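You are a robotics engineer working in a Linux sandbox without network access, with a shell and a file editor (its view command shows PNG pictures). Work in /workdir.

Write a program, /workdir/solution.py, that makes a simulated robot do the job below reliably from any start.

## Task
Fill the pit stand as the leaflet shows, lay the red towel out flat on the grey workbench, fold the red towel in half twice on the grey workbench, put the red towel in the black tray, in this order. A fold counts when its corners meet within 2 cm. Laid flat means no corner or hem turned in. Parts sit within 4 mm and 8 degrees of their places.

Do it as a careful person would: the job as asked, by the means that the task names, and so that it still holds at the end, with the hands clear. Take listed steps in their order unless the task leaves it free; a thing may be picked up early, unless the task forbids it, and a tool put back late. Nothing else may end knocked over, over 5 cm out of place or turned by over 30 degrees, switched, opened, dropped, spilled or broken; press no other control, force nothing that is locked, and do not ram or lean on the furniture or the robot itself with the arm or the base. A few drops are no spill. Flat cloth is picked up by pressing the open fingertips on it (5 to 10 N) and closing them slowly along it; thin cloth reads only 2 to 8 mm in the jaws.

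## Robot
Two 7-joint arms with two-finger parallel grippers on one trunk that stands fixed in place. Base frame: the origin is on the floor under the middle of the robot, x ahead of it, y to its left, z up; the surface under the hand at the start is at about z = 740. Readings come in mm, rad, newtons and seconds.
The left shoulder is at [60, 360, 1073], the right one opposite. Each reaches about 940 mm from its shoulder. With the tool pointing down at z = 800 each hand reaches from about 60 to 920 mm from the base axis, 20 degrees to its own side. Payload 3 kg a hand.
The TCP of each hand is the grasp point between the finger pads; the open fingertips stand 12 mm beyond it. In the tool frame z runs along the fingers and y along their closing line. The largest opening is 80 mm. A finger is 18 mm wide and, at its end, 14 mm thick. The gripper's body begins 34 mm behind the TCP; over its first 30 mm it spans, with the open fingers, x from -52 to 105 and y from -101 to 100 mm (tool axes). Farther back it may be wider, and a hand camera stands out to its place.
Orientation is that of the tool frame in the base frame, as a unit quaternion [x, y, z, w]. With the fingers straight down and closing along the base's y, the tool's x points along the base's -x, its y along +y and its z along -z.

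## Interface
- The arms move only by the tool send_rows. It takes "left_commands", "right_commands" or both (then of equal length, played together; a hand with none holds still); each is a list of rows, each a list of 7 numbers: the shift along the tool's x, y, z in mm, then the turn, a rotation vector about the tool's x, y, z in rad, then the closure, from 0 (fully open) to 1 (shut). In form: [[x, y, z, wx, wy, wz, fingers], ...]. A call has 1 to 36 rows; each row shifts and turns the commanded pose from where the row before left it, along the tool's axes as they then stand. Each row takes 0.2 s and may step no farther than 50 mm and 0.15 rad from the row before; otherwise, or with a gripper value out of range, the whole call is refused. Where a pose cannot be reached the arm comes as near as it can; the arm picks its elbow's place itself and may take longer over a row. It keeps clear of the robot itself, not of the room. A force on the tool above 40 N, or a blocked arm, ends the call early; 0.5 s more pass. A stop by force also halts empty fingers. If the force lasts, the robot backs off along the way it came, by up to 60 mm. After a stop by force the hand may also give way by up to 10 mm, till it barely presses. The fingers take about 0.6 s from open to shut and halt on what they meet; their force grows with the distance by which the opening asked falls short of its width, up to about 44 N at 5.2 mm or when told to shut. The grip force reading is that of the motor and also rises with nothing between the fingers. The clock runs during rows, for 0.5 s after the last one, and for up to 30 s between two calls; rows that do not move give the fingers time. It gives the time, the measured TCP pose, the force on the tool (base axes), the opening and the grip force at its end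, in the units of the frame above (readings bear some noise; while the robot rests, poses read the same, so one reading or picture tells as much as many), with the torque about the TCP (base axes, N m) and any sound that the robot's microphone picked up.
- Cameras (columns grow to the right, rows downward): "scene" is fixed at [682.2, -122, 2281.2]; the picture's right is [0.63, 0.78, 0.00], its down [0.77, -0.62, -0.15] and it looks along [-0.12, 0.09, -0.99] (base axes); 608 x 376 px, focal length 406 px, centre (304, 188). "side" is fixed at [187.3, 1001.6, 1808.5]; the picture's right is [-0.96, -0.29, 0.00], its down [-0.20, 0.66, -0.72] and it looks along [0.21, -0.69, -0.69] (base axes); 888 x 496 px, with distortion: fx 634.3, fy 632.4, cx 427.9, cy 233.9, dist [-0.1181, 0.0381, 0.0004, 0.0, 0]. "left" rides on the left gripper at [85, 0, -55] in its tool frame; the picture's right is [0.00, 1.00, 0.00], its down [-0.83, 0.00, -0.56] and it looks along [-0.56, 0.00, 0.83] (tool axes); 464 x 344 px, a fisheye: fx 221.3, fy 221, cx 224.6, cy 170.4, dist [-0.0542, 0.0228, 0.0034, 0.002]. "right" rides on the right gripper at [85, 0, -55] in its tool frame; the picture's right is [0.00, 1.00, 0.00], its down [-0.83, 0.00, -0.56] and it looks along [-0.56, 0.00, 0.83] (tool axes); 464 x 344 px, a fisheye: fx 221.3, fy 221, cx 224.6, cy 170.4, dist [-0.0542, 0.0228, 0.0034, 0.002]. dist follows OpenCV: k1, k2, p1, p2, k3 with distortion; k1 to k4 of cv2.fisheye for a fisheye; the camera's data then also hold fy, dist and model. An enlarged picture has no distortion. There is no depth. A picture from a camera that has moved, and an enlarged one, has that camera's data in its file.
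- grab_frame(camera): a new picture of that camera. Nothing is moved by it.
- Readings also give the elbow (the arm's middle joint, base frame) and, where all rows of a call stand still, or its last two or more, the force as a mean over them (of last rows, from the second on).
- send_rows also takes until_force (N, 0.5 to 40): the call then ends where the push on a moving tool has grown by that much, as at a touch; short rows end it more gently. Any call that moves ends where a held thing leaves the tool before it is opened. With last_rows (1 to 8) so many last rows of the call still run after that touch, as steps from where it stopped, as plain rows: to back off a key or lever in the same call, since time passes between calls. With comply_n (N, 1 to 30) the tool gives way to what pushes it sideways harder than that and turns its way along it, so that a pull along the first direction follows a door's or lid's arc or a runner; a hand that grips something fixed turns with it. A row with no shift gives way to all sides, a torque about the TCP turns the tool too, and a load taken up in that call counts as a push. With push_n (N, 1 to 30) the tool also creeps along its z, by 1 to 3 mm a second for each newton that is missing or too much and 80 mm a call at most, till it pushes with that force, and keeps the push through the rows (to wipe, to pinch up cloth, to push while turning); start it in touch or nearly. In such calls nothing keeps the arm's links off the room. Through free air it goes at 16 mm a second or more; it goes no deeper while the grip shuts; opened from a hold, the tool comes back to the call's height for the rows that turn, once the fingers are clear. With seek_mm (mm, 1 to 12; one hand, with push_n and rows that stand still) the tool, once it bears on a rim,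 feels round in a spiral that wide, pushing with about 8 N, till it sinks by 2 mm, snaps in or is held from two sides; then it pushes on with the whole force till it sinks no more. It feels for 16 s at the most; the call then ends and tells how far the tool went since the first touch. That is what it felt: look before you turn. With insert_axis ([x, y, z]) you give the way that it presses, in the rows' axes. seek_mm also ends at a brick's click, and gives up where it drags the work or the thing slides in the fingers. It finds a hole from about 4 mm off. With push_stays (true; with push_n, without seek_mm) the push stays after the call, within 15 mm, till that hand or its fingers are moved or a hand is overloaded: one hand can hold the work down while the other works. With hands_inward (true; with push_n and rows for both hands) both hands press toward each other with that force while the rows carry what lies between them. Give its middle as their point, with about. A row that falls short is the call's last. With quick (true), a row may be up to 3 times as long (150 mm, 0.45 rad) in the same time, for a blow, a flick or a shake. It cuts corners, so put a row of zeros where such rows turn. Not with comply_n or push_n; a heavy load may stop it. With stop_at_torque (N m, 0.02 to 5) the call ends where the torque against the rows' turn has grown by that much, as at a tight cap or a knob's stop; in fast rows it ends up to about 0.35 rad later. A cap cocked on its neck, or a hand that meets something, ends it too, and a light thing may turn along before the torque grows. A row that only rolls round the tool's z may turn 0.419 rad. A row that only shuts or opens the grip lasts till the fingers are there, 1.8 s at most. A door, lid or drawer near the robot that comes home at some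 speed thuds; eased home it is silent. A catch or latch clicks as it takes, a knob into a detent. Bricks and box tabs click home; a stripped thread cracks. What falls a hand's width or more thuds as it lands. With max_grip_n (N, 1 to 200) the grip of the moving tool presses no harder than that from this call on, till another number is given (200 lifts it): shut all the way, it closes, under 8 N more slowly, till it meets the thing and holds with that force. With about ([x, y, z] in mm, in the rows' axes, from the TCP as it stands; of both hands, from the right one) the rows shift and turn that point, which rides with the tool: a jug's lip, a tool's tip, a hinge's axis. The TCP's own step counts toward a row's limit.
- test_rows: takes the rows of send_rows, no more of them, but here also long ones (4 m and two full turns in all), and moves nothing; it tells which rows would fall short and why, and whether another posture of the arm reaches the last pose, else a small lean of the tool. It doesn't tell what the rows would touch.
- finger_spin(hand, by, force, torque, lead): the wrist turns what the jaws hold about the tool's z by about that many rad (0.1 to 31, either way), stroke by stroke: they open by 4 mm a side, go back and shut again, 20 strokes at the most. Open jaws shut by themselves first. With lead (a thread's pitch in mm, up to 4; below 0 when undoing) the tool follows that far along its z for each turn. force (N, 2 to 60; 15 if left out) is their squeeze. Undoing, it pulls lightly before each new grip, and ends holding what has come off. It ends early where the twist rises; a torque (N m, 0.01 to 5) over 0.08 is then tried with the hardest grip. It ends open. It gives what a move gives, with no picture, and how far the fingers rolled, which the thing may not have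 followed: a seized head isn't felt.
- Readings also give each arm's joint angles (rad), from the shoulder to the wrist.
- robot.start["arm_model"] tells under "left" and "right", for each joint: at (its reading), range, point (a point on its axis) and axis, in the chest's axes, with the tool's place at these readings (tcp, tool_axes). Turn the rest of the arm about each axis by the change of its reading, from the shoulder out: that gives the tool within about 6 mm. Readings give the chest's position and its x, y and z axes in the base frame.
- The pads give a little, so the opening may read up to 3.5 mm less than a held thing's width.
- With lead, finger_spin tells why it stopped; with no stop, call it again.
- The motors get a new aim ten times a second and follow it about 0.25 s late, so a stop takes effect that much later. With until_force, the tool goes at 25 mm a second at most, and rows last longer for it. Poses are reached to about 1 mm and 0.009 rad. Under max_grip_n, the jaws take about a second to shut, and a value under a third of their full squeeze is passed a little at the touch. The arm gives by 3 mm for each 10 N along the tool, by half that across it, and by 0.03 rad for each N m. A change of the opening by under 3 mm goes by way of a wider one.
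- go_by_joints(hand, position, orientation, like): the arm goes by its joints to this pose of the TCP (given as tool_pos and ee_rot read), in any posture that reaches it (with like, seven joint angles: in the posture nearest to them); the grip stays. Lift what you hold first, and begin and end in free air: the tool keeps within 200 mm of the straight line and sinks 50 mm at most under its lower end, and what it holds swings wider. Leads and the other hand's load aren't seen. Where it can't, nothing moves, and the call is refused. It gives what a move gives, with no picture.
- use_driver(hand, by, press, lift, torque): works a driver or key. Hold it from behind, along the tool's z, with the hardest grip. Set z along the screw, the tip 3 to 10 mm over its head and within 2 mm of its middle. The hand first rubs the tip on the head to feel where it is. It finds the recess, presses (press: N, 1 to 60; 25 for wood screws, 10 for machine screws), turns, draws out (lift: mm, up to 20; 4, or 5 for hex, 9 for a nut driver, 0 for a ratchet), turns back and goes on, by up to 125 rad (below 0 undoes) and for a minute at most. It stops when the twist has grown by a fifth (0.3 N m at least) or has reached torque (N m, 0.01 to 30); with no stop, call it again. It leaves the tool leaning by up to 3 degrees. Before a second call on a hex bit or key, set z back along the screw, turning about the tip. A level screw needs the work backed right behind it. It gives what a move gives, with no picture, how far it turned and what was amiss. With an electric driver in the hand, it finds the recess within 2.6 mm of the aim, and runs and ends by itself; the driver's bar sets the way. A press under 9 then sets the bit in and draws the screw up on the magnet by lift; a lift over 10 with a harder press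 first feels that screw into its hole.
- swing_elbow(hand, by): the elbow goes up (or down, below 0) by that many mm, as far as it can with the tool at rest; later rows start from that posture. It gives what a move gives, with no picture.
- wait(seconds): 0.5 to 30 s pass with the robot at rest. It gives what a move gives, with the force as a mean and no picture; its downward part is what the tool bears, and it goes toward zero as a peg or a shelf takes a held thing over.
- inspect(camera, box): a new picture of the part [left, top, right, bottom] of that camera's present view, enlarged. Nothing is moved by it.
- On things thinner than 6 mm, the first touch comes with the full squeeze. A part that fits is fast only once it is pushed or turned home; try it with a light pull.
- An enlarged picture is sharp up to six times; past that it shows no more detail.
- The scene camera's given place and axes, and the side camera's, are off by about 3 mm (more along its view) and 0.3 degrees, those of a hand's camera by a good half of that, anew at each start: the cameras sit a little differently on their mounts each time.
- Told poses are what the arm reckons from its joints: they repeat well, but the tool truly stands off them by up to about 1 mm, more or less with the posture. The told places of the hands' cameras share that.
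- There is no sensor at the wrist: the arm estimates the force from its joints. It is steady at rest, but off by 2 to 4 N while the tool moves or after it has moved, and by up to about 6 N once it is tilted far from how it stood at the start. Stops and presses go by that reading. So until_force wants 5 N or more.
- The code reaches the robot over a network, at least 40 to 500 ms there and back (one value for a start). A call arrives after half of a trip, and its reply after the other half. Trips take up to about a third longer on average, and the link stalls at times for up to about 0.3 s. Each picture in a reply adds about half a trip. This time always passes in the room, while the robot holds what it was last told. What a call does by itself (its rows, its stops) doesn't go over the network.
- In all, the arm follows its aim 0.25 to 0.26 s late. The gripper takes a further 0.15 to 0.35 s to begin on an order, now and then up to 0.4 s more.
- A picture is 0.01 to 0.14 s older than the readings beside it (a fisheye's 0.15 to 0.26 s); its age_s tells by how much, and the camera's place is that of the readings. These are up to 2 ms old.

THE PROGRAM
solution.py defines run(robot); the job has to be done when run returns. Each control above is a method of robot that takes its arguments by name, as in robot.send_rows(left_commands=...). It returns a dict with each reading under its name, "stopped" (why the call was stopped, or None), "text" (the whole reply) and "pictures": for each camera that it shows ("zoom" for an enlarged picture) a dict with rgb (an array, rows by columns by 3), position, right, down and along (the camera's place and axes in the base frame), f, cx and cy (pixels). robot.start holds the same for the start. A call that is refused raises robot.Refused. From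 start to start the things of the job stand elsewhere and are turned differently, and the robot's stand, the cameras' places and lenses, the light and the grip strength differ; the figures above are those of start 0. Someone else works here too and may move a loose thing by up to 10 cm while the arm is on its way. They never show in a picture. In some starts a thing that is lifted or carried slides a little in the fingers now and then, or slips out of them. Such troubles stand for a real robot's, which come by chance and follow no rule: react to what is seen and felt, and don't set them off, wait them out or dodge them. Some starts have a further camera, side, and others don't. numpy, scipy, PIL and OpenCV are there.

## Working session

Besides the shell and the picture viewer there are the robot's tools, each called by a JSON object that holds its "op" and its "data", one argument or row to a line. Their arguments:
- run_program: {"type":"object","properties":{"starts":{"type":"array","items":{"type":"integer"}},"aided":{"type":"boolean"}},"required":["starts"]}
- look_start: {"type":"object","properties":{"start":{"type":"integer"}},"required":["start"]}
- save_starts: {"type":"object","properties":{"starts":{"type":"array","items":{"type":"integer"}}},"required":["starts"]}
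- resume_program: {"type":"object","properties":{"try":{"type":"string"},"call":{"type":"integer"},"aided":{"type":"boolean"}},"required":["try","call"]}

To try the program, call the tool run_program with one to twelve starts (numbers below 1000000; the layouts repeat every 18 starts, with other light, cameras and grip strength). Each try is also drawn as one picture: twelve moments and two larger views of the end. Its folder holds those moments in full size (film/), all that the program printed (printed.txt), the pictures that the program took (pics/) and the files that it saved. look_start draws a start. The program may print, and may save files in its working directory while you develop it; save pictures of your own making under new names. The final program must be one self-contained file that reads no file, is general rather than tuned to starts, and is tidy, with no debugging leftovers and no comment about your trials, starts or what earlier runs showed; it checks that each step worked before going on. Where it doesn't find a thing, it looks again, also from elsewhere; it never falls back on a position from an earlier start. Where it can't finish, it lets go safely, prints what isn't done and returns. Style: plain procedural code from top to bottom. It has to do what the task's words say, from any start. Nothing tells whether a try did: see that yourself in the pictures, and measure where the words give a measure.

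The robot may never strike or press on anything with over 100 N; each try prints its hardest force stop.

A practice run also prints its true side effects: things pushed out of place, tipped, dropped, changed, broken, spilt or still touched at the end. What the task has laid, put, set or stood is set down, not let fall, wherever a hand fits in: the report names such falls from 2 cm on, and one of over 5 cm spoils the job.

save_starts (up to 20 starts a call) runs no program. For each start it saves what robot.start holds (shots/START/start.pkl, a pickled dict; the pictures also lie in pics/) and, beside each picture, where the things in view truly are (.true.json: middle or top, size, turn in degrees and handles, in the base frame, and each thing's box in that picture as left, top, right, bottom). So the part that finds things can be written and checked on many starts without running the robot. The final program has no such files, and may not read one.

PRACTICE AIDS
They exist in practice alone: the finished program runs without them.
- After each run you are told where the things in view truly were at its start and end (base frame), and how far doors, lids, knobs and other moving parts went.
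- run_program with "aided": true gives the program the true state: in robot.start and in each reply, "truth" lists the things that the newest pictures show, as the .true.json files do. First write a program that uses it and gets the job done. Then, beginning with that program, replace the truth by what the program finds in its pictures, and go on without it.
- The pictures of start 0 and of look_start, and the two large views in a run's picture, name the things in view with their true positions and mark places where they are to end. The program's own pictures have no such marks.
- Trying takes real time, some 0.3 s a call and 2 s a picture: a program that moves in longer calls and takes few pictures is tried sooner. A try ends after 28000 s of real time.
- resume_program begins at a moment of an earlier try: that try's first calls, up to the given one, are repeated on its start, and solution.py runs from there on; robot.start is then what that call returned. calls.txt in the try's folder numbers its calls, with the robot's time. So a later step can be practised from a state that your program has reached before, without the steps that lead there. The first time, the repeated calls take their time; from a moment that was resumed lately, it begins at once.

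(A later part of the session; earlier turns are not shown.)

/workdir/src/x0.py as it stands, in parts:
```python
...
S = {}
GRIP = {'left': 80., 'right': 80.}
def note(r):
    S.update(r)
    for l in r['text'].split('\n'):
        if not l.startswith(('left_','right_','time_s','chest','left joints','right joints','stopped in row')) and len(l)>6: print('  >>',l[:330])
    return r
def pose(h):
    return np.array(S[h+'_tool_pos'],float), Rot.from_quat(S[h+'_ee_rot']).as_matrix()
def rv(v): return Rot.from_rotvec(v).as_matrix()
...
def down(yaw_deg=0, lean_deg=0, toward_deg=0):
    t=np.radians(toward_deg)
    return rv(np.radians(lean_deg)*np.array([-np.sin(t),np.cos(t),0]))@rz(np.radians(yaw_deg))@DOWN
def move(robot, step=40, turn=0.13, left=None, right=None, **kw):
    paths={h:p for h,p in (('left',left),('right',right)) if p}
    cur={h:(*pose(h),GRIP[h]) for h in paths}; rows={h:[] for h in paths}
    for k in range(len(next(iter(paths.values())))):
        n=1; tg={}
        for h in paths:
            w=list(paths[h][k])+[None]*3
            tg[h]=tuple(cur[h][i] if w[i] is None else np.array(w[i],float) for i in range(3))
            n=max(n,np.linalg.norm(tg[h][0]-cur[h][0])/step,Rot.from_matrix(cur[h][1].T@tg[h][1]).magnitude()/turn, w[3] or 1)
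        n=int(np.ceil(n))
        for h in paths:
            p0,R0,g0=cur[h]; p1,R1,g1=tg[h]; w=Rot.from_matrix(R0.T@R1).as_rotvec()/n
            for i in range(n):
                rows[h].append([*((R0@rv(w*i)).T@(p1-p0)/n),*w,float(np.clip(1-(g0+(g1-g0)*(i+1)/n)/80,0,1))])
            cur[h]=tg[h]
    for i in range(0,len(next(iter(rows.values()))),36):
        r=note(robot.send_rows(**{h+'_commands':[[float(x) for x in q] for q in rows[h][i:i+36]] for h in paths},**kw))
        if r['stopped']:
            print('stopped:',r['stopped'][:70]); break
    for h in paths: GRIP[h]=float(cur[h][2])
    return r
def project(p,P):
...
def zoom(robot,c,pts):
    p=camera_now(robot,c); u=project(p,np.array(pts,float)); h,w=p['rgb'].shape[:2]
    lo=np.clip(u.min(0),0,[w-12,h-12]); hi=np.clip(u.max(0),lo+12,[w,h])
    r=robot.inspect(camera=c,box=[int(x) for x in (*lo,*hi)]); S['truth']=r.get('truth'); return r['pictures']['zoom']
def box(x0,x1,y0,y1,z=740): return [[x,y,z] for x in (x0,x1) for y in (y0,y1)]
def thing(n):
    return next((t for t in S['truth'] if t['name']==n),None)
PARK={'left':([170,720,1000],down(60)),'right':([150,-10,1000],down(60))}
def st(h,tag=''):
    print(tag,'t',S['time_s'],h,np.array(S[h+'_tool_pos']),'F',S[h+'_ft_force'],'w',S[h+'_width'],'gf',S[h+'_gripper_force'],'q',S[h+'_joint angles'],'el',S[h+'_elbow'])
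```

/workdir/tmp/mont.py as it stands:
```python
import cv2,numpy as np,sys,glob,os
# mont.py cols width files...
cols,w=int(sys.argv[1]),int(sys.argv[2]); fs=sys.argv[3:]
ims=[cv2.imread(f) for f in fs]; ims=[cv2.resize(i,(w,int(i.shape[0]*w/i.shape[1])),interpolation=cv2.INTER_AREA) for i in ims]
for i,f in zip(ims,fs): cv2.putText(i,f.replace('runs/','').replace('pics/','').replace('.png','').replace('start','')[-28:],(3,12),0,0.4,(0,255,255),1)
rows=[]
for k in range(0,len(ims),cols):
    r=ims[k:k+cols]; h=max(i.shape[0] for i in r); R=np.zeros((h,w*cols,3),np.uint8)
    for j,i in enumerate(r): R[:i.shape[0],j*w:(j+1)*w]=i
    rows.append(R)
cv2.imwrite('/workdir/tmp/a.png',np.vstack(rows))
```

View /workdir/tmp/a.png

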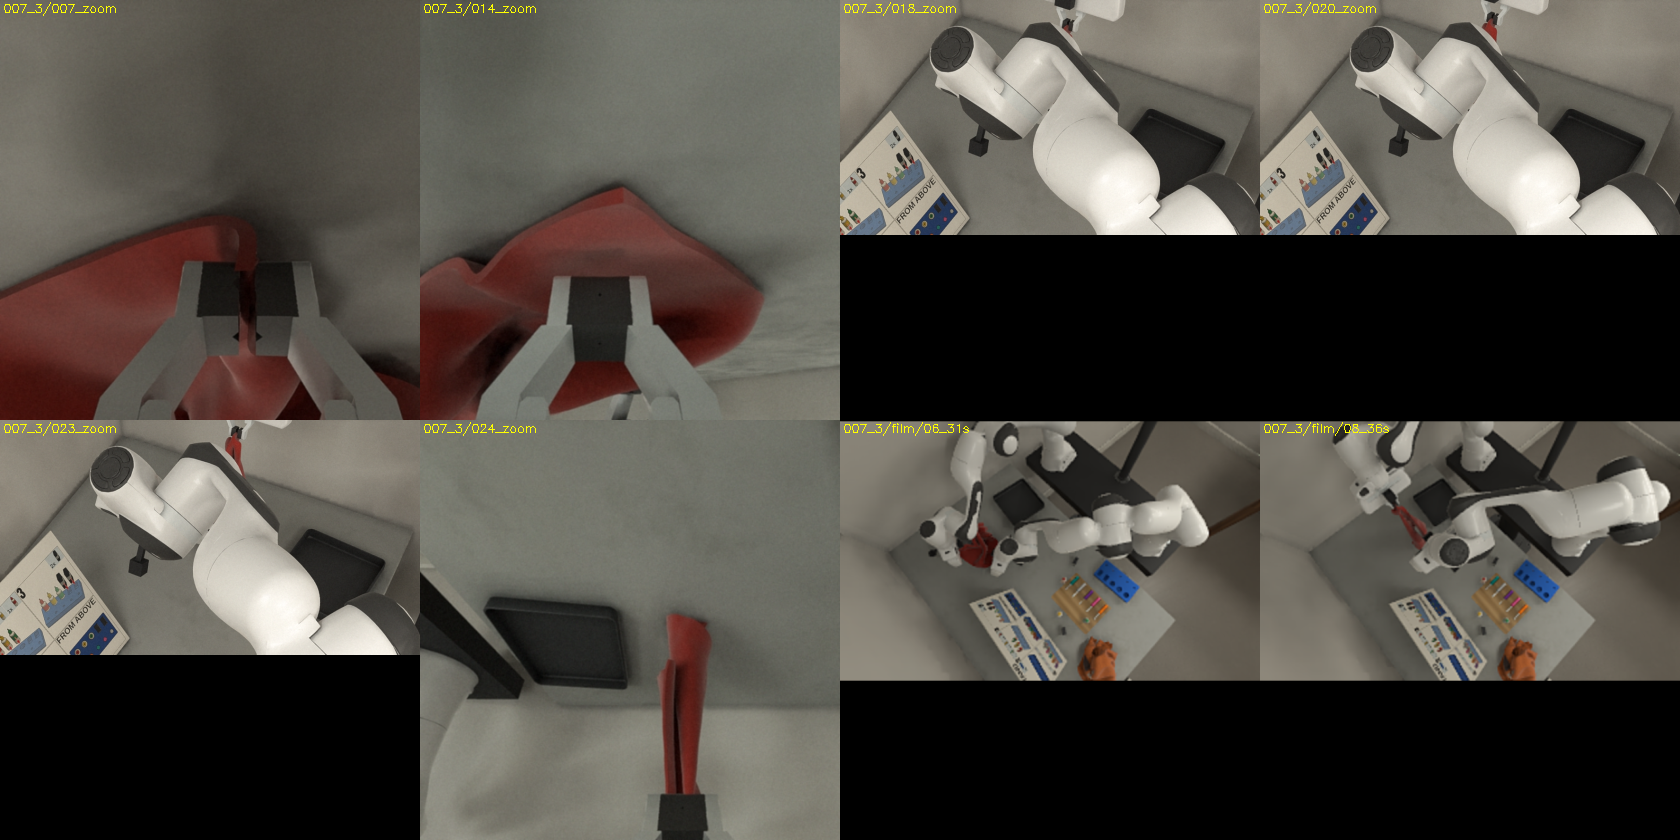

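```bash
cd /workdir; cat >> src/x0.py <<'E'
def ortho(p,x0,x1,y0,y1,z,res=1.):
    X,Y=np.meshgrid(np.arange(x0,x1,res),np.arange(y0,y1,res),indexing='ij')
    u=project(p,np.stack([X,Y,np.full_like(X,z)],-1)).astype(np.float32)
    return cv2.remap(p['rgb'],u[...,0],u[...,1],cv2.INTER_LINEAR),X,Y
def red(im):
    f=im.astype(float)+4; return (f[...,0]>1.45*f[...,1])&(f[...,1]<1.35*f[...,2])
unit=lambda v:np.asarray(v,float)/np.linalg.norm(v)
E
sed -i "s/print('stopped:',r\['stopped'\]\[:70\]); break/('as much' in r['stopped']) or print('stopped:',r['stopped'][:100]); break/" src/x0.py
cat > src/x1.py <<'E'
def trial(robot,k,inset,op,lean,force,turn=0,side=0):
    h='right'
    c=np.array(thing('red towel')['own_corners'][k][:2])
    move(robot,right=[([c[0]+60,c[1],900],down(0),80)])
    p=zoom(robot,h,box(c[0]-60,c[0]+60,c[1]-60,c[1]+60)); c=np.array(thing('red towel')['own_corners'][k][:2])
    im,X,Y=ortho(p,c[0]-40,c[0]+40,c[1]-40,c[1]+40,746); m=red(im)&(np.hypot(X-c[0],Y-c[1])<40)
    d=unit([X[m].mean()-c[0],Y[m].mean()-c[1]]); out=np.degrees(np.arctan2(-d[1],-d[0]))+turn
    yaw=(out+90)%180-90
    R=down(yaw,lean,out); xy=c+d*inset+side*np.array([-d[1],d[0]]); xy=xy-12*R[:2,2]
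    move(robot,**{h:[([*xy,810],R,op),([*xy,766],R)]})
    move(robot,push_n=force,**{h:[(None,None,op,6)]}); z=S[h+'_tool_pos'][2]; t0=S['time_s']
    move(robot,push_n=force,**{h:[(None,None,0,1),(None,None,0,3)]}); w=S[h+'_width']; t1=S['time_s']
    move(robot,step=15,**{h:[([*xy,800],R)]})
    P,_=pose(h); p=zoom(robot,h,[P+d for d in box(-45,45,-45,45,-20)]); cv2.imwrite(f'p{S["time_s"]:05.0f}.png',p['rgb'][:,:,::-1])
    print(k,'inset',inset,'op',op,'lean',lean,'F',force,'turn',turn,'| z',z,'dt',round(t1-t0,1),'w',w,S[h+'_width'],'corner',R.T@(thing('red towel')['own_corners'][k]-P))
    move(robot,step=15,**{h:[([*xy,761],R),(None,None,50,2),(None,None,50,2),([*xy,810],R)]})
def run(robot):
    note(robot.start); robot.start0=robot.start; t0=time.time()
    v={466:[(3,22,40,0,7),(2,22,40,20,7),(3,35,40,20,7),(2,35,30,0,7),(3,35,40,35,7)],
       534:[(3,30,30,0,7),(2,30,30,0,10),(3,18,44,0,7,90),(2,18,44,0,7,90),(3,40,50,20,10)],
       604:[(3,22,44,0,7,45),(2,22,44,0,7,45),(3,22,44,20,7,45),(2,28,56,0,7),(3,28,56,20,7)]}[int(S['left_tool_pos'][0])]
    move(robot,left=[PARK['left']])
    for a in v: trial(robot,*a)
    print(t0%10000,time.time()-t0)
E
./mk x0 x1
```

```text
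(no output)
```

{"op": "run_program", "data": {
  "starts": [3,10,5],
  "aided": true
}}

```text
start 3: the program ran to its end; ended at 79 s after 41 calls; force stops 0; side effects: none; picture: runs/008_start3/film.png
truly, at the start (base frame, mm): pit stand middle [326.0, 386.0, 751.0], turned -86.0 degrees; red oil tube middle [520.0, 205.0, 779.0], turned -15.0 degrees; yellow oil tube middle [646.0, 308.0, 779.0], turned 105.0 degrees; green oil tube middle [576.0, 413.0, 785.0], turned -38.0 degrees; hard case battery middle [683.0, 375.0, 769.0], turned 145.0 degrees; hard case battery middle [410.0, 178.0, 769.0], turned -75.0 degrees; purple nut driver middle [496.0, 340.0, 754.0], turned -90.0 degrees; orange nut driver middle [496.0, 436.0, 754.0], turned -90.0 degrees; teal nut driver middle [496.0, 244.0, 754.0], turned -90.0 degrees; pink nut driver middle [496.0, 388.0, 754.0], turned -90.0 degrees; silver nut driver middle [496.0, 292.0, 754.0], turned -90.0 degrees; red towel middle [700.0, -229.0, 759.0], its own corners [[665.0, -208.0, 743.0], [618.0, -326.0, 743.0], [835.0, -287.0, 744.0], [669.0, -76.0, 744.0]], 42% lying open; grey workbench top [670.0, 90.0, 740.0], turned 90.0 degrees; towel tray top [393.0, -282.0, 744.0], turned -96.0 degrees; pit kit board middle [530.0, 340.0, 743.0], turned -90.0 degrees; pit stand leaflet middle [840.0, 264.0, 873.0], turned -95.0 degrees
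truly, at the end (base frame, mm): pit stand middle [326.0, 386.0, 751.0], turned -86.0 degrees; red oil tube middle [520.0, 205.0, 779.0], turned -15.0 degrees; yellow oil tube middle [646.0, 308.0, 779.0], turned 105.0 degrees; green oil tube middle [576.0, 413.0, 785.0], turned -38.0 degrees; hard case battery middle [683.0, 375.0, 769.0], turned 145.0 degrees; hard case battery middle [410.0, 178.0, 769.0], turned -75.0 degrees; purple nut driver middle [496.0, 340.0, 754.0], turned -90.0 degrees; orange nut driver middle [496.0, 436.0, 754.0], turned -90.0 degrees; teal nut driver middle [496.0, 244.0, 754.0], turned -90.0 degrees; pink nut driver middle [496.0, 388.0, 754.0], turned -90.0 degrees; silver nut driver middle [496.0, 292.0, 754.0], turned -90.0 degrees; red towel middle [701.0, -227.0, 757.0], its own corners [[657.0, -204.0, 743.0], [617.0, -326.0, 743.0], [847.0, -287.0, 747.0], [671.0, -56.0, 746.0]], 46% lying open; grey workbench top [670.0, 90.0, 740.0], turned 90.0 degrees; towel tray top [393.0, -282.0, 744.0], turned -96.0 degrees; black tray middle [393.0, -282.0, 755.0], turned -96.0 degrees; pit stand leaflet middle [840.0, 264.0, 873.0], turned -95.0 degrees
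stopped: stopped in row 3 (right hand): the held thing left the tool; the commanded pose is now the measured 
3 inset 22 op 40 lean 0 F 7 turn 0 | z 756.8 dt 6.2 w 3.4 0.0 corner [28.6  2.4 30.5]
  >> right hand out of reach, approached as far as the arm can: row 8 (row 8: the arm is stretched; short by 13.0 mm and 0.035 rad)
  >> right hand out of reach, approached as far as the arm can: row 1 (row 1: the arm is stretched; short by 8.0 mm and 0.07 rad)
  >> right hand out of reach, approached as far as the arm can: row 1 (row 1: the arm is stretched; short by 6.0 mm and 0.052 rad)
2 inset 22 op 40 lean 20 F 7 turn 0 | z 861.2 dt 1.9 w 0.0 0.0 corner [-38.  -28.6  92.1]
  >> right hand out of reach, approached as far as the arm can: row 1 (row 1: the arm is stretched; short by 7.0 mm and 0.035 rad)
3 inset 35 op 40 lean 20 F 7 turn 0 | z 758.3 dt 2.8 w 3.6 3.6 corner [21.8  2.2 -6.5]
  >> right hand out of reach, approached as far as the arm can: row 8 (row 8: the arm is stretched; short by 12.0 mm and 0.035 rad)
2 inset 35 op 30 lean 0 F 7 turn 0 | z 757.4 dt 2.6 w 4.0 3.9 corner [-37.1   7.   10.1]
stopped: stopped in row 3 (right hand): the held thing left the tool; the commanded pose is now the measured 
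3 inset 35 op 40 lean 35 F 7 turn 0 | z 758.7 dt 3.4 w 3.6 0.0 corner [54.4 -2.2 16.1]
6612.026292085648 152.61430716514587

start 10: the program ran to its end; ended at 79 s after 41 calls; force stops 0; side effects: none; picture: runs/008_start10/film.png
truly, at the start (base frame, mm): pit stand middle [338.0, 290.0, 751.0], turned -95.0 degrees; red oil tube middle [637.0, 399.0, 779.0], turned -152.0 degrees; yellow oil tube middle [581.0, 153.0, 779.0], turned 77.0 degrees; green oil tube middle [492.0, 132.0, 779.0], turned 115.0 degrees; hard case battery middle [588.0, 93.0, 769.0], turned -4.0 degrees; hard case battery middle [677.0, 289.0, 769.0], turned 3.0 degrees; purple nut driver middle [496.0, 340.0, 754.0], turned -90.0 degrees; orange nut driver middle [496.0, 436.0, 754.0], turned -90.0 degrees; teal nut driver middle [496.0, 244.0, 754.0], turned -90.0 degrees; pink nut driver middle [496.0, 388.0, 754.0], turned -90.0 degrees; silver nut driver middle [496.0, 292.0, 754.0], turned -90.0 degrees; red towel middle [680.0, -238.0, 760.0], its own corners [[657.0, -218.0, 743.0], [593.0, -320.0, 743.0], [814.0, -295.0, 744.0], [676.0, -93.0, 744.0]], 37% lying open; grey workbench top [670.0, 90.0, 740.0], turned 90.0 degrees; towel tray top [394.0, -277.0, 744.0], turned -84.0 degrees; pit kit board middle [530.0, 340.0, 743.0], turned -90.0 degrees; black tray middle [394.0, -277.0, 755.0], turned -84.0 degrees
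truly, at the end (base frame, mm): pit stand middle [338.0, 290.0, 751.0], turned -95.0 degrees; red oil tube middle [637.0, 399.0, 779.0], turned -152.0 degrees; yellow oil tube middle [581.0, 153.0, 779.0], turned 77.0 degrees; green oil tube middle [492.0, 132.0, 779.0], turned 115.0 degrees; hard case battery middle [588.0, 93.0, 769.0], turned -4.0 degrees; hard case battery middle [677.0, 289.0, 769.0], turned 3.0 degrees; purple nut driver middle [496.0, 340.0, 754.0], turned -90.0 degrees; orange nut driver middle [496.0, 436.0, 754.0], turned -90.0 degrees; teal nut driver middle [496.0, 244.0, 754.0], turned -90.0 degrees; pink nut driver middle [496.0, 388.0, 754.0], turned -90.0 degrees; silver nut driver middle [496.0, 292.0, 754.0], turned -90.0 degrees; red towel middle [684.0, -236.0, 758.0], its own corners [[657.0, -217.0, 743.0], [591.0, -316.0, 743.0], [835.0, -291.0, 747.0], [660.0, -66.0, 748.0]], 45% lying open; grey workbench top [670.0, 90.0, 740.0], turned 90.0 degrees; towel tray top [394.0, -277.0, 744.0], turned -84.0 degrees; black tray middle [394.0, -277.0, 755.0], turned -84.0 degrees; pit stand leaflet middle [831.0, 251.0, 873.0], turned -90.0 degrees
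stopped: stopped in row 3 (right hand): the held thing left the tool; the commanded pose is now the measured 
3 inset 30 op 30 lean 0 F 7 turn 0 | z 755.7 dt 6.1 w 1.3 0.0 corner [35.  -2.7 27.9]
  >> right hand out of reach, approached as far as the arm can: row 11 (row 11: the arm is stretched; short by 14.0 mm and 0.052 rad)
2 inset 30 op 30 lean 0 F 10 turn 0 | z 755.5 dt 6.2 w 4.4 4.4 corner [-32.5   3.9   6.6]
3 inset 18 op 44 lean 0 F 7 turn 90 | z 756.8 dt 2.5 w 3.7 3.5 corner [-0.4 -0.1  9.1]
  >> right hand out of reach, approached as far as the arm can: row 8 (row 8: the arm is stretched; short by 21.0 mm and 0.017 rad)
2 inset 18 op 44 lean 0 F 7 turn 90 | z 757.4 dt 2.2 w 2.4 2.4 corner [ 0.7 -0.6  8.6]
3 inset 40 op 50 lean 20 F 10 turn 0 | z 757.6 dt 3.0 w 4.2 4.0 corner [ 33.7   0.7 -16. ]
6612.053820371628 174.7113492488861

start 5: the program ran to its end; ended at 89 s after 41 calls; force stops 0; side effects: none; picture: runs/008_start5/film.png
truly, at the start (base frame, mm): pit stand middle [332.0, 299.0, 751.0], turned -95.0 degrees; red oil tube middle [669.0, 175.0, 779.0], turned 86.0 degrees; yellow oil tube middle [480.0, 156.0, 779.0], turned 0.0 degrees; green oil tube middle [673.0, 223.0, 779.0], turned 12.0 degrees; hard case battery middle [586.0, 377.0, 775.0], turned -158.0 degrees; hard case battery middle [650.0, 355.0, 769.0], turned 6.0 degrees; purple nut driver middle [496.0, 290.0, 754.0], turned -90.0 degrees; orange nut driver middle [496.0, 386.0, 754.0], turned -90.0 degrees; teal nut driver middle [496.0, 194.0, 754.0], turned -90.0 degrees; pink nut driver middle [496.0, 338.0, 754.0], turned -90.0 degrees; silver nut driver middle [496.0, 242.0, 754.0], turned -90.0 degrees; red towel middle [686.0, -277.0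, 758.0], its own corners [[669.0, -256.0, 743.0], [577.0, -318.0, 743.0], [793.0, -379.0, 743.0], [739.0, -134.0, 744.0]], 37% lying open; grey workbench top [670.0, 40.0, 740.0], turned 90.0 degrees; towel tray top [397.0, -271.0, 744.0], turned -80.0 degrees; pit kit board middle [530.0, 290.0, 743.0], turned -90.0 degrees; pit stand leaflet middle [835.0, 201.0, 873.0], turned -95.0 degrees
truly, at the end (base frame, mm): pit stand middle [332.0, 299.0, 751.0], turned -95.0 degrees; red oil tube middle [669.0, 175.0, 779.0], turned 86.0 degrees; yellow oil tube middle [480.0, 156.0, 779.0], turned 0.0 degrees; green oil tube middle [673.0, 223.0, 779.0], turned 12.0 degrees; hard case battery middle [586.0, 377.0, 775.0], turned -158.0 degrees; hard case battery middle [650.0, 355.0, 769.0], turned 6.0 degrees; purple nut driver middle [496.0, 290.0, 754.0], turned -90.0 degrees; orange nut driver middle [496.0, 386.0, 754.0], turned -90.0 degrees; teal nut driver middle [496.0, 194.0, 754.0], turned -90.0 degrees; pink nut driver middle [496.0, 338.0, 754.0], turned -90.0 degrees; silver nut driver middle [496.0, 242.0, 754.0], turned -90.0 degrees; red towel middle [694.0, -270.0, 756.0], its own corners [[659.0, -239.0, 743.0], [577.0, -318.0, 743.0], [822.0, -375.0, 744.0], [739.0, -92.0, 745.0]], 47% lying open; grey workbench top [670.0, 40.0, 740.0], turned 90.0 degrees; towel tray top [397.0, -271.0, 744.0], turned -80.0 degrees; pit stand leaflet middle [835.0, 201.0, 873.0], turned -95.0 degrees; black tray middle [397.0, -271.0, 755.0], turned -80.0 degrees
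3 inset 22 op 44 lean 0 F 7 turn 45 | z 755.7 dt 2.4 w 3.8 3.8 corner [12.9  1.3 10.9]
2 inset 22 op 44 lean 0 F 7 turn 45 | z 755.9 dt 1.8 w 4.2 3.8 corner [-8.8  0.7  3.8]
3 inset 22 op 44 lean 20 F 7 turn 45 | z 757.5 dt 1.8 w 4.2 4.2 corner [16.2  1.4  3.5]
2 inset 28 op 56 lean 0 F 7 turn 0 | z 756.7 dt 6.3 w 6.5 6.5 corner [-30.7  -7.9  -3.4]
3 inset 28 op 56 lean 20 F 7 turn 0 | z 755.9 dt 2.8 w 4.2 4.2 corner [-18.1   1.1 -11.8]
6612.0611226558685 188.65765285491943
```

```bash
cd /workdir; python3 tmp/mont.py 5 300 runs/008_start3/p0*.png runs/008_start10/p0*.png runs/008_start5/p0*.png
```

```text
(no output)
```

View /workdir/tmp/a.png

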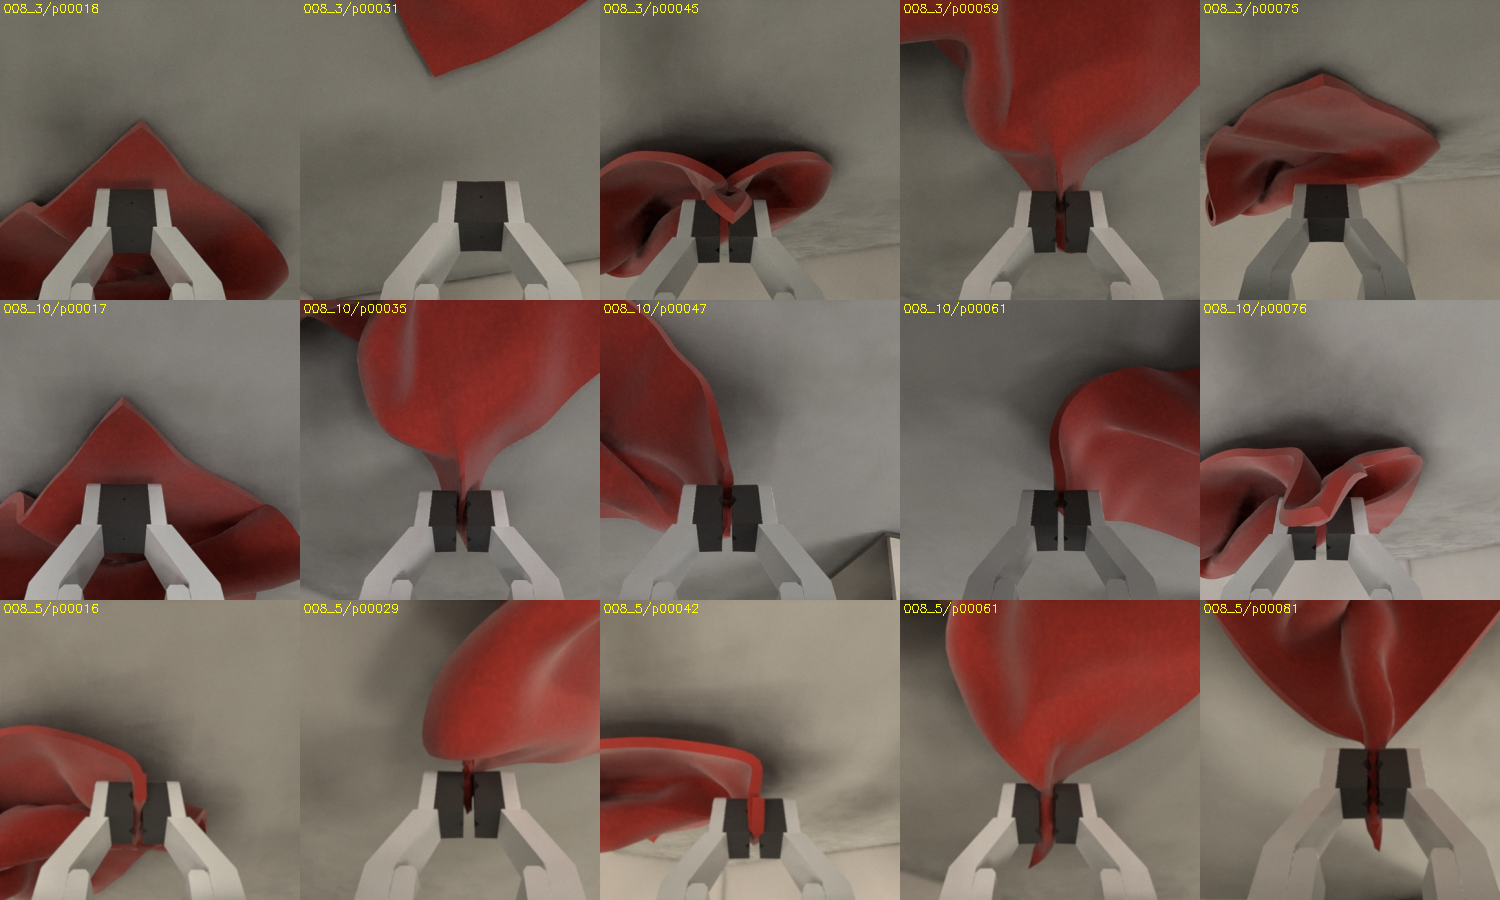

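```bash
cd /workdir
cat >> src/x0.py <<'E'
def tw(robot,tag,c='scene',pts=None):
    zoom(robot,c,pts or box(400,900,-450,100)); t=thing('red towel'); print(tag,S['time_s'],t and (np.array(t['own_corners']).astype(int).tolist(),t['lies_open'],t['top_z'])); return t
def corners(): return np.array(thing('red towel')['own_corners'])[:,:2]
def ang(v): return np.degrees(np.arctan2(v[1],v[0]))
def dirv(a): return np.array([np.cos(np.radians(a)),np.sin(np.radians(a))])
def pinch(robot,g,op=44,force=7,z=766):
    g={h:(xy-12*R[:2,2],R) for h,(xy,R) in g.items()}
    move(robot,**{h:[([*xy,830],R,op),([*xy,z],R,op,3)] for h,(xy,R) in g.items()})
    move(robot,push_n=force,**{h:[(None,None,op,6),(None,None,0,1),(None,None,0,3)] for h in g})
    print('pinch',[(S[h+'_tool_pos'][2],S[h+'_width']) for h in g])
E
cat > src/x1.py <<'E'
def run(robot):
    note(robot.start); robot.start0=robot.start; t0=time.time()
    p=zoom(robot,'scene',box(550,900,-400,0)); C=corners(); g={}
    for h,k,o in (('right',2,3),('left',3,2)):
        c=C[k]; im,X,Y=ortho(p,c[0]-40,c[0]+40,c[1]-40,c[1]+40,746); m=red(im)&(np.hypot(X-c[0],Y-c[1])<40)
        d=unit([X[m].mean()-c[0],Y[m].mean()-c[1]]); e=max((ang(d)+45,ang(d)-45),key=lambda a:dirv(a)@(C[o]-c))
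        print(h,ang(d),e)
        g[h]=(c+22*d,down(e-180) if h=='right' else down(e,20,e+180))
    pinch(robot,g)
    move(robot,step=10,**{h:[(pose(h)[0]+[0,0,40],None)] for h in g})
    move(robot,step=25,left=[([600,40,1080],down(-90,20,90))],right=[([600,-190,1080],down(-90,10,-90))]); st('left');st('right')
    for d in (210,225,240):
        move(robot,step=10,right=[([600,-d,1080],None),(None,None,None,3)]); print(S['left_ft_force'],S['right_ft_force'],S['left_width'],S['right_width'])
        tw(robot,'hang','right',box(500,700,-300,60,780)+box(550,650,-300,0,1080))
E
./mk x0 x1
```

```text
(no output)
```

{"op": "run_program", "data": {
  "starts": [3],
  "aided": true
}}

```text
start 3: the program ran to its end; ended at 19 s after 11 calls; force stops 0; side effects: pit towel is still touched; picture: runs/009_start3/film.png
truly, at the start (base frame, mm): pit stand middle [326.0, 386.0, 751.0], turned -86.0 degrees; red oil tube middle [520.0, 205.0, 779.0], turned -15.0 degrees; yellow oil tube middle [646.0, 308.0, 779.0], turned 105.0 degrees; green oil tube middle [576.0, 413.0, 785.0], turned -38.0 degrees; hard case battery middle [683.0, 375.0, 769.0], turned 145.0 degrees; hard case battery middle [410.0, 178.0, 769.0], turned -75.0 degrees; purple nut driver middle [496.0, 340.0, 754.0], turned -90.0 degrees; orange nut driver middle [496.0, 436.0, 754.0], turned -90.0 degrees; teal nut driver middle [496.0, 244.0, 754.0], turned -90.0 degrees; pink nut driver middle [496.0, 388.0, 754.0], turned -90.0 degrees; silver nut driver middle [496.0, 292.0, 754.0], turned -90.0 degrees; red towel middle [700.0, -229.0, 759.0], its own corners [[665.0, -208.0, 743.0], [618.0, -326.0, 743.0], [835.0, -287.0, 744.0], [669.0, -76.0, 744.0]], 42%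 lying open; grey workbench top [670.0, 90.0, 740.0], turned 90.0 degrees; towel tray top [393.0, -282.0, 744.0], turned -96.0 degrees; pit kit board middle [530.0, 340.0, 743.0], turned -90.0 degrees; pit stand leaflet middle [840.0, 264.0, 873.0], turned -95.0 degrees
truly, at the end (base frame, mm): pit stand middle [326.0, 386.0, 751.0], turned -86.0 degrees; red oil tube middle [520.0, 205.0, 779.0], turned -15.0 degrees; yellow oil tube middle [646.0, 308.0, 779.0], turned 105.0 degrees; green oil tube middle [576.0, 413.0, 785.0], turned -38.0 degrees; hard case battery middle [683.0, 375.0, 769.0], turned 145.0 degrees; hard case battery middle [410.0, 178.0, 769.0], turned -75.0 degrees; purple nut driver middle [496.0, 340.0, 754.0], turned -90.0 degrees; orange nut driver middle [496.0, 436.0, 754.0], turned -90.0 degrees; teal nut driver middle [496.0, 244.0, 754.0], turned -90.0 degrees; pink nut driver middle [496.0, 388.0, 754.0], turned -90.0 degrees; silver nut driver middle [496.0, 292.0, 754.0], turned -90.0 degrees; red towel middle [598.0, -101.0, 942.0], its own corners [[613.0, 49.0, 799.0], [596.0, -257.0, 800.0], [601.0, -253.0, 1065.0], [601.0, 53.0, 1067.0]], 8% lying open; grey workbench top [670.0, 90.0, 740.0], turned 90.0 degrees; towel tray top [393.0, -282.0, 744.0], turned -96.0 degrees; black tray middle [393.0, -282.0, 755.0], turned -96.0 degrees; pit stand leaflet middle [840.0, 264.0, 873.0], turned -95.0 degrees
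right 137.70106330150952 92.70106330150952
left -59.4365003957192 -14.4365003957192
pinch [(756.5, 4.5), (757.5, 4.3)]
 t 13.8 left [ 600.    41.1 1080.1] F [-0.5, 0.0, 0.2] w 4.3 gf 24.3 q [-0.546, 0.3, 1.093, 1.918, 0.054, 0.906, -1.096] el [208.9, 365.0, 1364.0]
 t 13.8 right [ 599.4 -190.7 1078.6] F [0.9, 0.4, -0.8] w 4.4 gf 24.0 q [0.389, 0.023, -0.133, 2.035, 0.197, 1.045, 1.724] el [147.0, -336.0, 1387.0]
[0.0, -0.3, 0.5] [-0.1, 0.2, -1.2] 4.3 4.4
hang 15.4 ([[611, 67, 799], [605, -240, 802], [600, -223, 1064], [601, 53, 1067]], 0.14, 1081.0)
[0.2, -0.6, 0.7] [1.1, 0.0, -0.9] 4.3 4.4
hang 17.3 ([[615, 58, 799], [597, -249, 800], [601, -238, 1064], [601, 53, 1067]], 0.12, 1081.0)
[0.4, -0.9, 1.7] [1.1, 0.4, -1.5] 4.3 4.4
hang 19.2 ([[614, 49, 799], [596, -257, 800], [601, -253, 1065], [600, 53, 1067]], 0.08, 1082.0)
```

```bash
cd /workdir; d=$(ls -d runs/* | tail -1); python3 tmp/mont.py 3 420 $d/pics/*_zoom.png $d/film/0[68]*; cat $d/calls.txt | tr '\n' ';'
```

```text
1 0.1 s inspect;2 4.0 s send_rows;3 7.7 s send_rows;4 9.2 s send_rows;5 13.8 s send_rows;6 15.4 s send_rows;7 15.6 s inspect;8 17.3 s send_rows;9 17.4 s inspect;10 19.2 s send_rows;11 19.3 s inspect;
```

View /workdir/tmp/a.png

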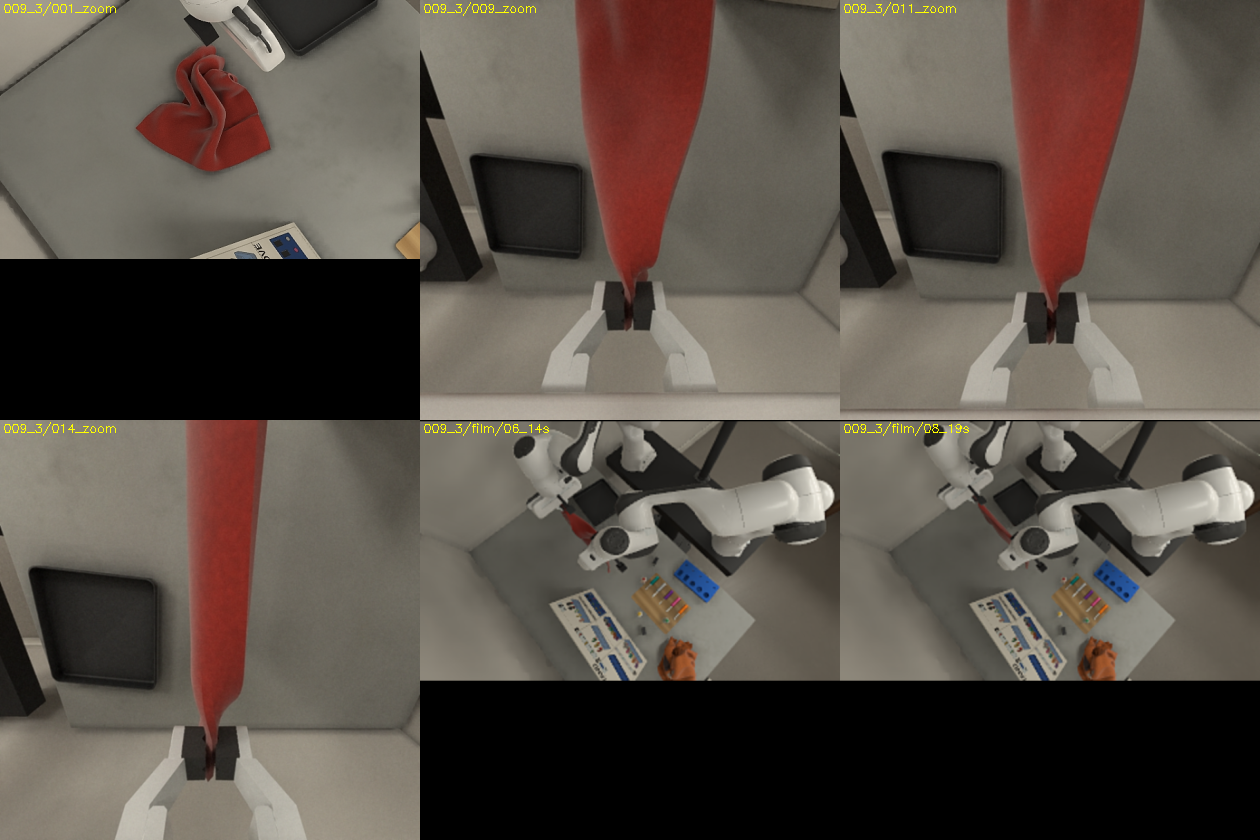

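```bash
cd /workdir; cat >> src/x0.py <<'E'
def begin(robot):
    note(robot.start); robot.start0={'pictures':{}}
    for c in ('scene','right','left','side'):
        r=robot.grab_frame(camera=c); robot.start0['pictures'][c]=r['pictures'][c]
    note(robot.wait(seconds=0.5))
    for h in GRIP: GRIP[h]=S[h+'_width'] if S[h+'_gripper_force']<5 else 0.
E
cat > src/x1.py <<'E'
def fold1(robot,a,b,H,yaw,lean0,lean1,tag):
    # a: edge middle, b: opposite edge middle
    u=unit(b-a); L=np.linalg.norm(b-a)
    pinch(robot,{'right':(a+16*u,down(yaw))})
    pts=[]
    for t in np.linspace(0,1,13)[1:]:
        s=16+(L-16)*(1-np.cos(np.pi*t))/2; z=757+8*t+H*np.sin(np.pi*t)
        pts.append(([*(a+s*u),z],down(yaw,lean1*t,ang(u))))
    move(robot,step=18,right=pts[:6]); tw(robot,tag+'mid','side',box(420,750,-180,180))
    move(robot,step=18,right=pts[6:]); tw(robot,tag+'end','side',box(420,750,-180,180))
    P=pose('right')[0]
    move(robot,step=12,right=[(None,None,24,2),(None,None,24,2),(P+[*(u*15),15],None),(P+[*(u*15),80],down(yaw))])
    move(robot,right=[([450,-330,950],None)])
    tw(robot,tag+'done','side',box(420,750,-180,180))
def run(robot):
    begin(robot)
    def both(x,z,**k): return dict(left=[([x,145,z],None)],right=[([x,-137,z],None)],**k)
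    move(robot,**both(720,1060,step=25))
    move(robot,**both(700,1010,step=15))
    move(robot,**both(500,800,step=20))
    move(robot,**both(440,760,step=12))
    move(robot,step=12,**{h:[(None,None,24,2),(None,None,24,2),(pose(h)[0]+[-15,0,15],None),(pose(h)[0]+[-15,0,100],None)] for h in GRIP})
    move(robot,left=[([450,300,1000],down(0)),PARK['left']],right=[([450,-330,950],down(0)),(None,)])
    tw(robot,'flat','side',box(420,750,-180,180)); C=corners()
    fold1(robot,(C[1]+C[2])/2,(C[0]+C[3])/2,110,0,0,30,'f1')
E
./mk x0 x1
```

```text
(no output)
```

{"op": "resume_program", "data": {
  "try": "009_start3",
  "call": 10,
  "aided": true
}}

```text
start 3: the program ran to its end; ended at 77 s after 21 calls; force stops 0; side effects: none; picture: runs/010_start3/film.png
truly, at the start (base frame, mm): pit stand middle [326.0, 386.0, 751.0], turned -86.0 degrees; red oil tube middle [520.0, 205.0, 779.0], turned -15.0 degrees; yellow oil tube middle [646.0, 308.0, 779.0], turned 105.0 degrees; green oil tube middle [576.0, 413.0, 785.0], turned -38.0 degrees; hard case battery middle [683.0, 375.0, 769.0], turned 145.0 degrees; hard case battery middle [410.0, 178.0, 769.0], turned -75.0 degrees; purple nut driver middle [496.0, 340.0, 754.0], turned -90.0 degrees; orange nut driver middle [496.0, 436.0, 754.0], turned -90.0 degrees; teal nut driver middle [496.0, 244.0, 754.0], turned -90.0 degrees; pink nut driver middle [496.0, 388.0, 754.0], turned -90.0 degrees; silver nut driver middle [496.0, 292.0, 754.0], turned -90.0 degrees; red towel middle [700.0, -229.0, 759.0], its own corners [[665.0, -208.0, 743.0], [618.0, -326.0, 743.0], [835.0, -287.0, 744.0], [669.0, -76.0, 744.0]], 42% lying open; grey workbench top [670.0, 90.0, 740.0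], turned 90.0 degrees; towel tray top [393.0, -282.0, 744.0], turned -96.0 degrees; pit kit board middle [530.0, 340.0, 743.0], turned -90.0 degrees; pit stand leaflet middle [840.0, 264.0, 873.0], turned -95.0 degrees
truly, at the end (base frame, mm): pit stand middle [326.0, 386.0, 751.0], turned -86.0 degrees; red oil tube middle [520.0, 205.0, 779.0], turned -19.0 degrees; yellow oil tube middle [646.0, 308.0, 779.0], turned 105.0 degrees; green oil tube middle [576.0, 413.0, 785.0], turned -38.0 degrees; hard case battery middle [683.0, 375.0, 769.0], turned 145.0 degrees; hard case battery middle [386.0, 179.0, 769.0], turned -75.0 degrees; purple nut driver middle [496.0, 340.0, 754.0], turned -90.0 degrees; orange nut driver middle [496.0, 436.0, 754.0], turned -90.0 degrees; teal nut driver middle [496.0, 244.0, 754.0], turned -90.0 degrees; pink nut driver middle [496.0, 388.0, 754.0], turned -90.0 degrees; silver nut driver middle [496.0, 292.0, 754.0], turned -90.0 degrees; red towel middle [556.0, 82.0, 750.0], its own corners [[705.0, 145.0, 744.0], [577.0, 38.0, 758.0], [468.0, 178.0, 748.0], [415.0, 148.0, 751.0]], 47% lying open; grey workbench top [670.0, 90.0, 740.0], turned 90.0 degrees; towel tray top [393.0, -282.0, 744.0], turned -96.0 degrees; black tray middle [393.0, -282.0, 755.0], turned -96.0 degrees
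flat 52.2 ([[706, 160, 743], [700, -155, 746], [409, -152, 746], [412, 160, 751]], 1.0, 754.0)
pinch [(756.1, 4.5)]
f1mid 61.6 ([[705, 145, 744], [578, -34, 750], [541, -44, 766], [415, 148, 751]], 0.6, 868.0)
  >> right hand out of reach, approached as far as the arm can: row 14 (row 14: the arm is stretched; short by 11.0 mm and 0.017 rad)
f1end 65.3 ([[705, 145, 744], [577, 40, 758], [466, 178, 743], [415, 148, 751]], 0.46, 779.0)
  >> right hand out of reach, approached as far as the arm can: row 5 (row 5: the arm is stretched; short by 7.0 mm and 0.0 rad)
f1done 76.9 ([[705, 145, 744], [577, 38, 758], [468, 178, 748], [415, 148, 751]], 0.47, 783.0)
```

```bash
cd /workdir; d=$(ls -d runs/* | tail -1); python3 tmp/mont.py 2 640 $(ls $d/pics/*_zoom.png | tail -4); cat $d/calls.txt | tr '\n' ';'
```

```text
1 0.1 s inspect;2 4.0 s send_rows;3 7.7 s send_rows;4 9.2 s send_rows;5 13.8 s send_rows;6 15.4 s send_rows;7 15.6 s inspect;8 17.3 s send_rows;9 17.4 s inspect;10 19.2 s send_rows;11 19.3 s grab_frame;12 19.6 s grab_frame;13 19.8 s grab_frame;14 20.0 s grab_frame;15 21.3 s wait;16 23.3 s send_rows;17 25.5 s send_rows;18 29.2 s send_rows;19 31.2 s send_rows;20 45.3 s send_rows;21 52.2 s send_rows;22 52.3 s inspect;23 55.1 s send_rows;24 58.1 s send_rows;25 61.6 s send_rows;26 61.7 s inspect;27 65.3 s send_rows;28 65.4 s inspect;29 72.2 s send_rows;30 76.9 s send_rows;31 77.0 s inspect;
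```

View /workdir/tmp/a.png

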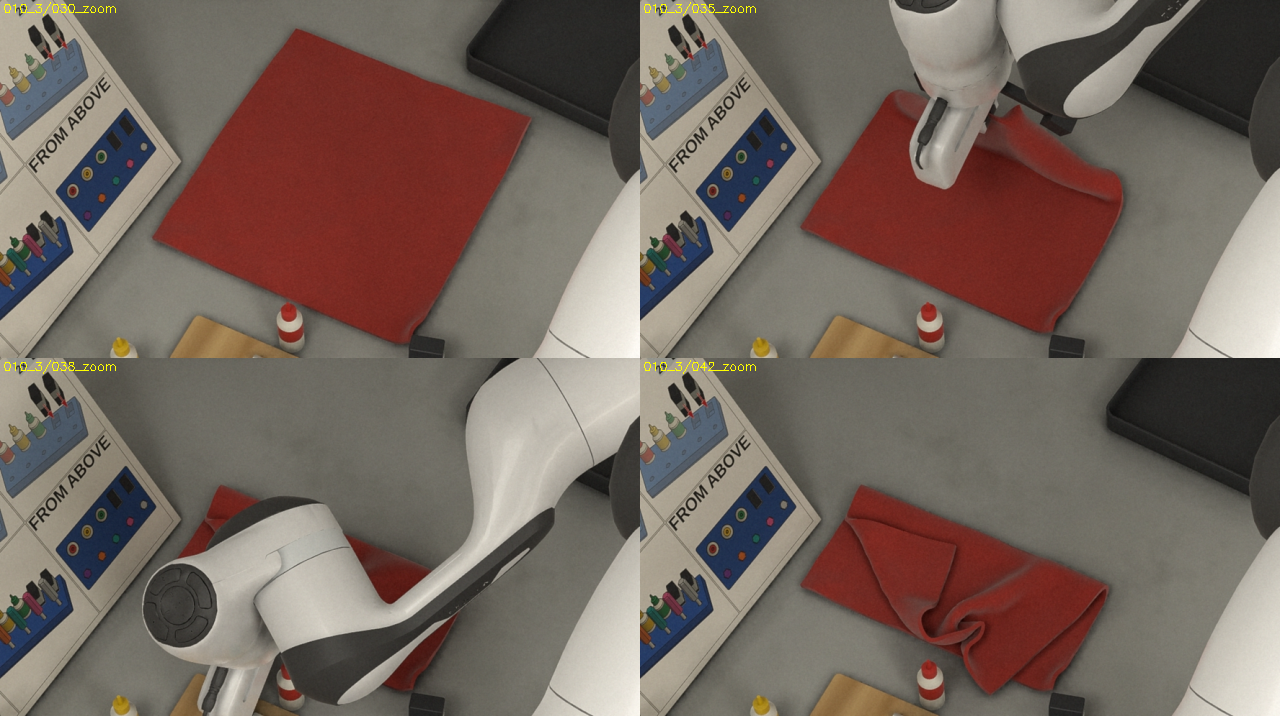

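```bash
cd /workdir; cat >> src/x0.py <<'E'
def fold(robot,g,H,tag,tilt=0,inset=16,over=0,zend=764,op=44,view=None,z0=766,force=7):
    # g: hand -> (a,b,R): a point on the edge, b its goal
    view=view or box(500,840,-310,40)
    pinch(robot,{h:(a+inset*unit(b-a),R) for h,(a,b,R) in g.items()},op,force,z0)
    pts={h:[] for h in g}
    for h,(a,b,R) in g.items():
        u=unit(b-a); L=np.linalg.norm(b-a)+over
        for t in np.linspace(0,1,13)[1:]:
            s=inset+(L-inset)*(1-np.cos(np.pi*t))/2; z=757+(zend-757)*t+H*np.sin(np.pi*t)
            Rt=rv(np.radians(tilt)*t*np.array([-u[1],u[0],0]))@R
            pts[h].append(([*(a+s*u-12*R[:2,2]),z],Rt))
    move(robot,step=25,**{h:p[:6] for h,p in pts.items()}); tw(robot,tag+'mid','right',[pose('right')[0]+d for d in box(-110,110,-110,110,-70)])
    move(robot,step=25,**{h:p[6:] for h,p in pts.items()}); tw(robot,tag+'end','right',[pose('right')[0]+d for d in box(-50,50,-50,50,-10)])
    move(robot,**{h:[(None,None,24,1)] for h in g})
    move(robot,step=15,**{h:[(pose(h)[0]+[*(u*15),12],None),(pose(h)[0]+[*(u*15),80],g[h][2])] for h in g})
    away(robot,g)
    tw(robot,tag+'done','side',view)
def away(robot,g):
    move(robot,**{h:[([450,300,1000],down(0)),PARK['left']] if h=='left' else [([400,-330,950],down(0)),(None,)] for h in g})
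E
cat > src/x1.py <<'E'
def run(robot):
    begin(robot)
    def both(x,z,**k): return dict(left=[([x,5,z],None)],right=[([x,-272,z],None)],**k)
    move(robot,**both(820,1060,step=25))
    move(robot,**both(800,1020,step=15))
    move(robot,**both(600,810,step=20))
    move(robot,**both(545,760,step=12))
    move(robot,**{h:[(None,None,24,1)] for h in GRIP})
    move(robot,step=15,**{h:[(pose(h)[0]+[-15,0,15],None),(pose(h)[0]+[-15,0,100],None)] for h in GRIP})
    away(robot,GRIP)
    tw(robot,'flat','side',box(500,840,-310,40)); C=corners(); e=15*unit(C[3]-C[2])
    fold(robot,{'left':(C[3]-e,C[0]-e,down(-90,20,90)),'right':(C[2]+e,C[1]+e,down(90,10,-90))},110,'f1',over=-15)
    C=corners(); n=unit(C[0]-C[1]); n=np.array([-n[1],n[0]])
    fold(robot,{'right':(C[1]+n*68,C[0]+n*68,down(0))},90,'f2',over=-20,zend=772,inset=18,op=50,z0=770)
E
./mk x0 x1
```

```text
(no output)
```

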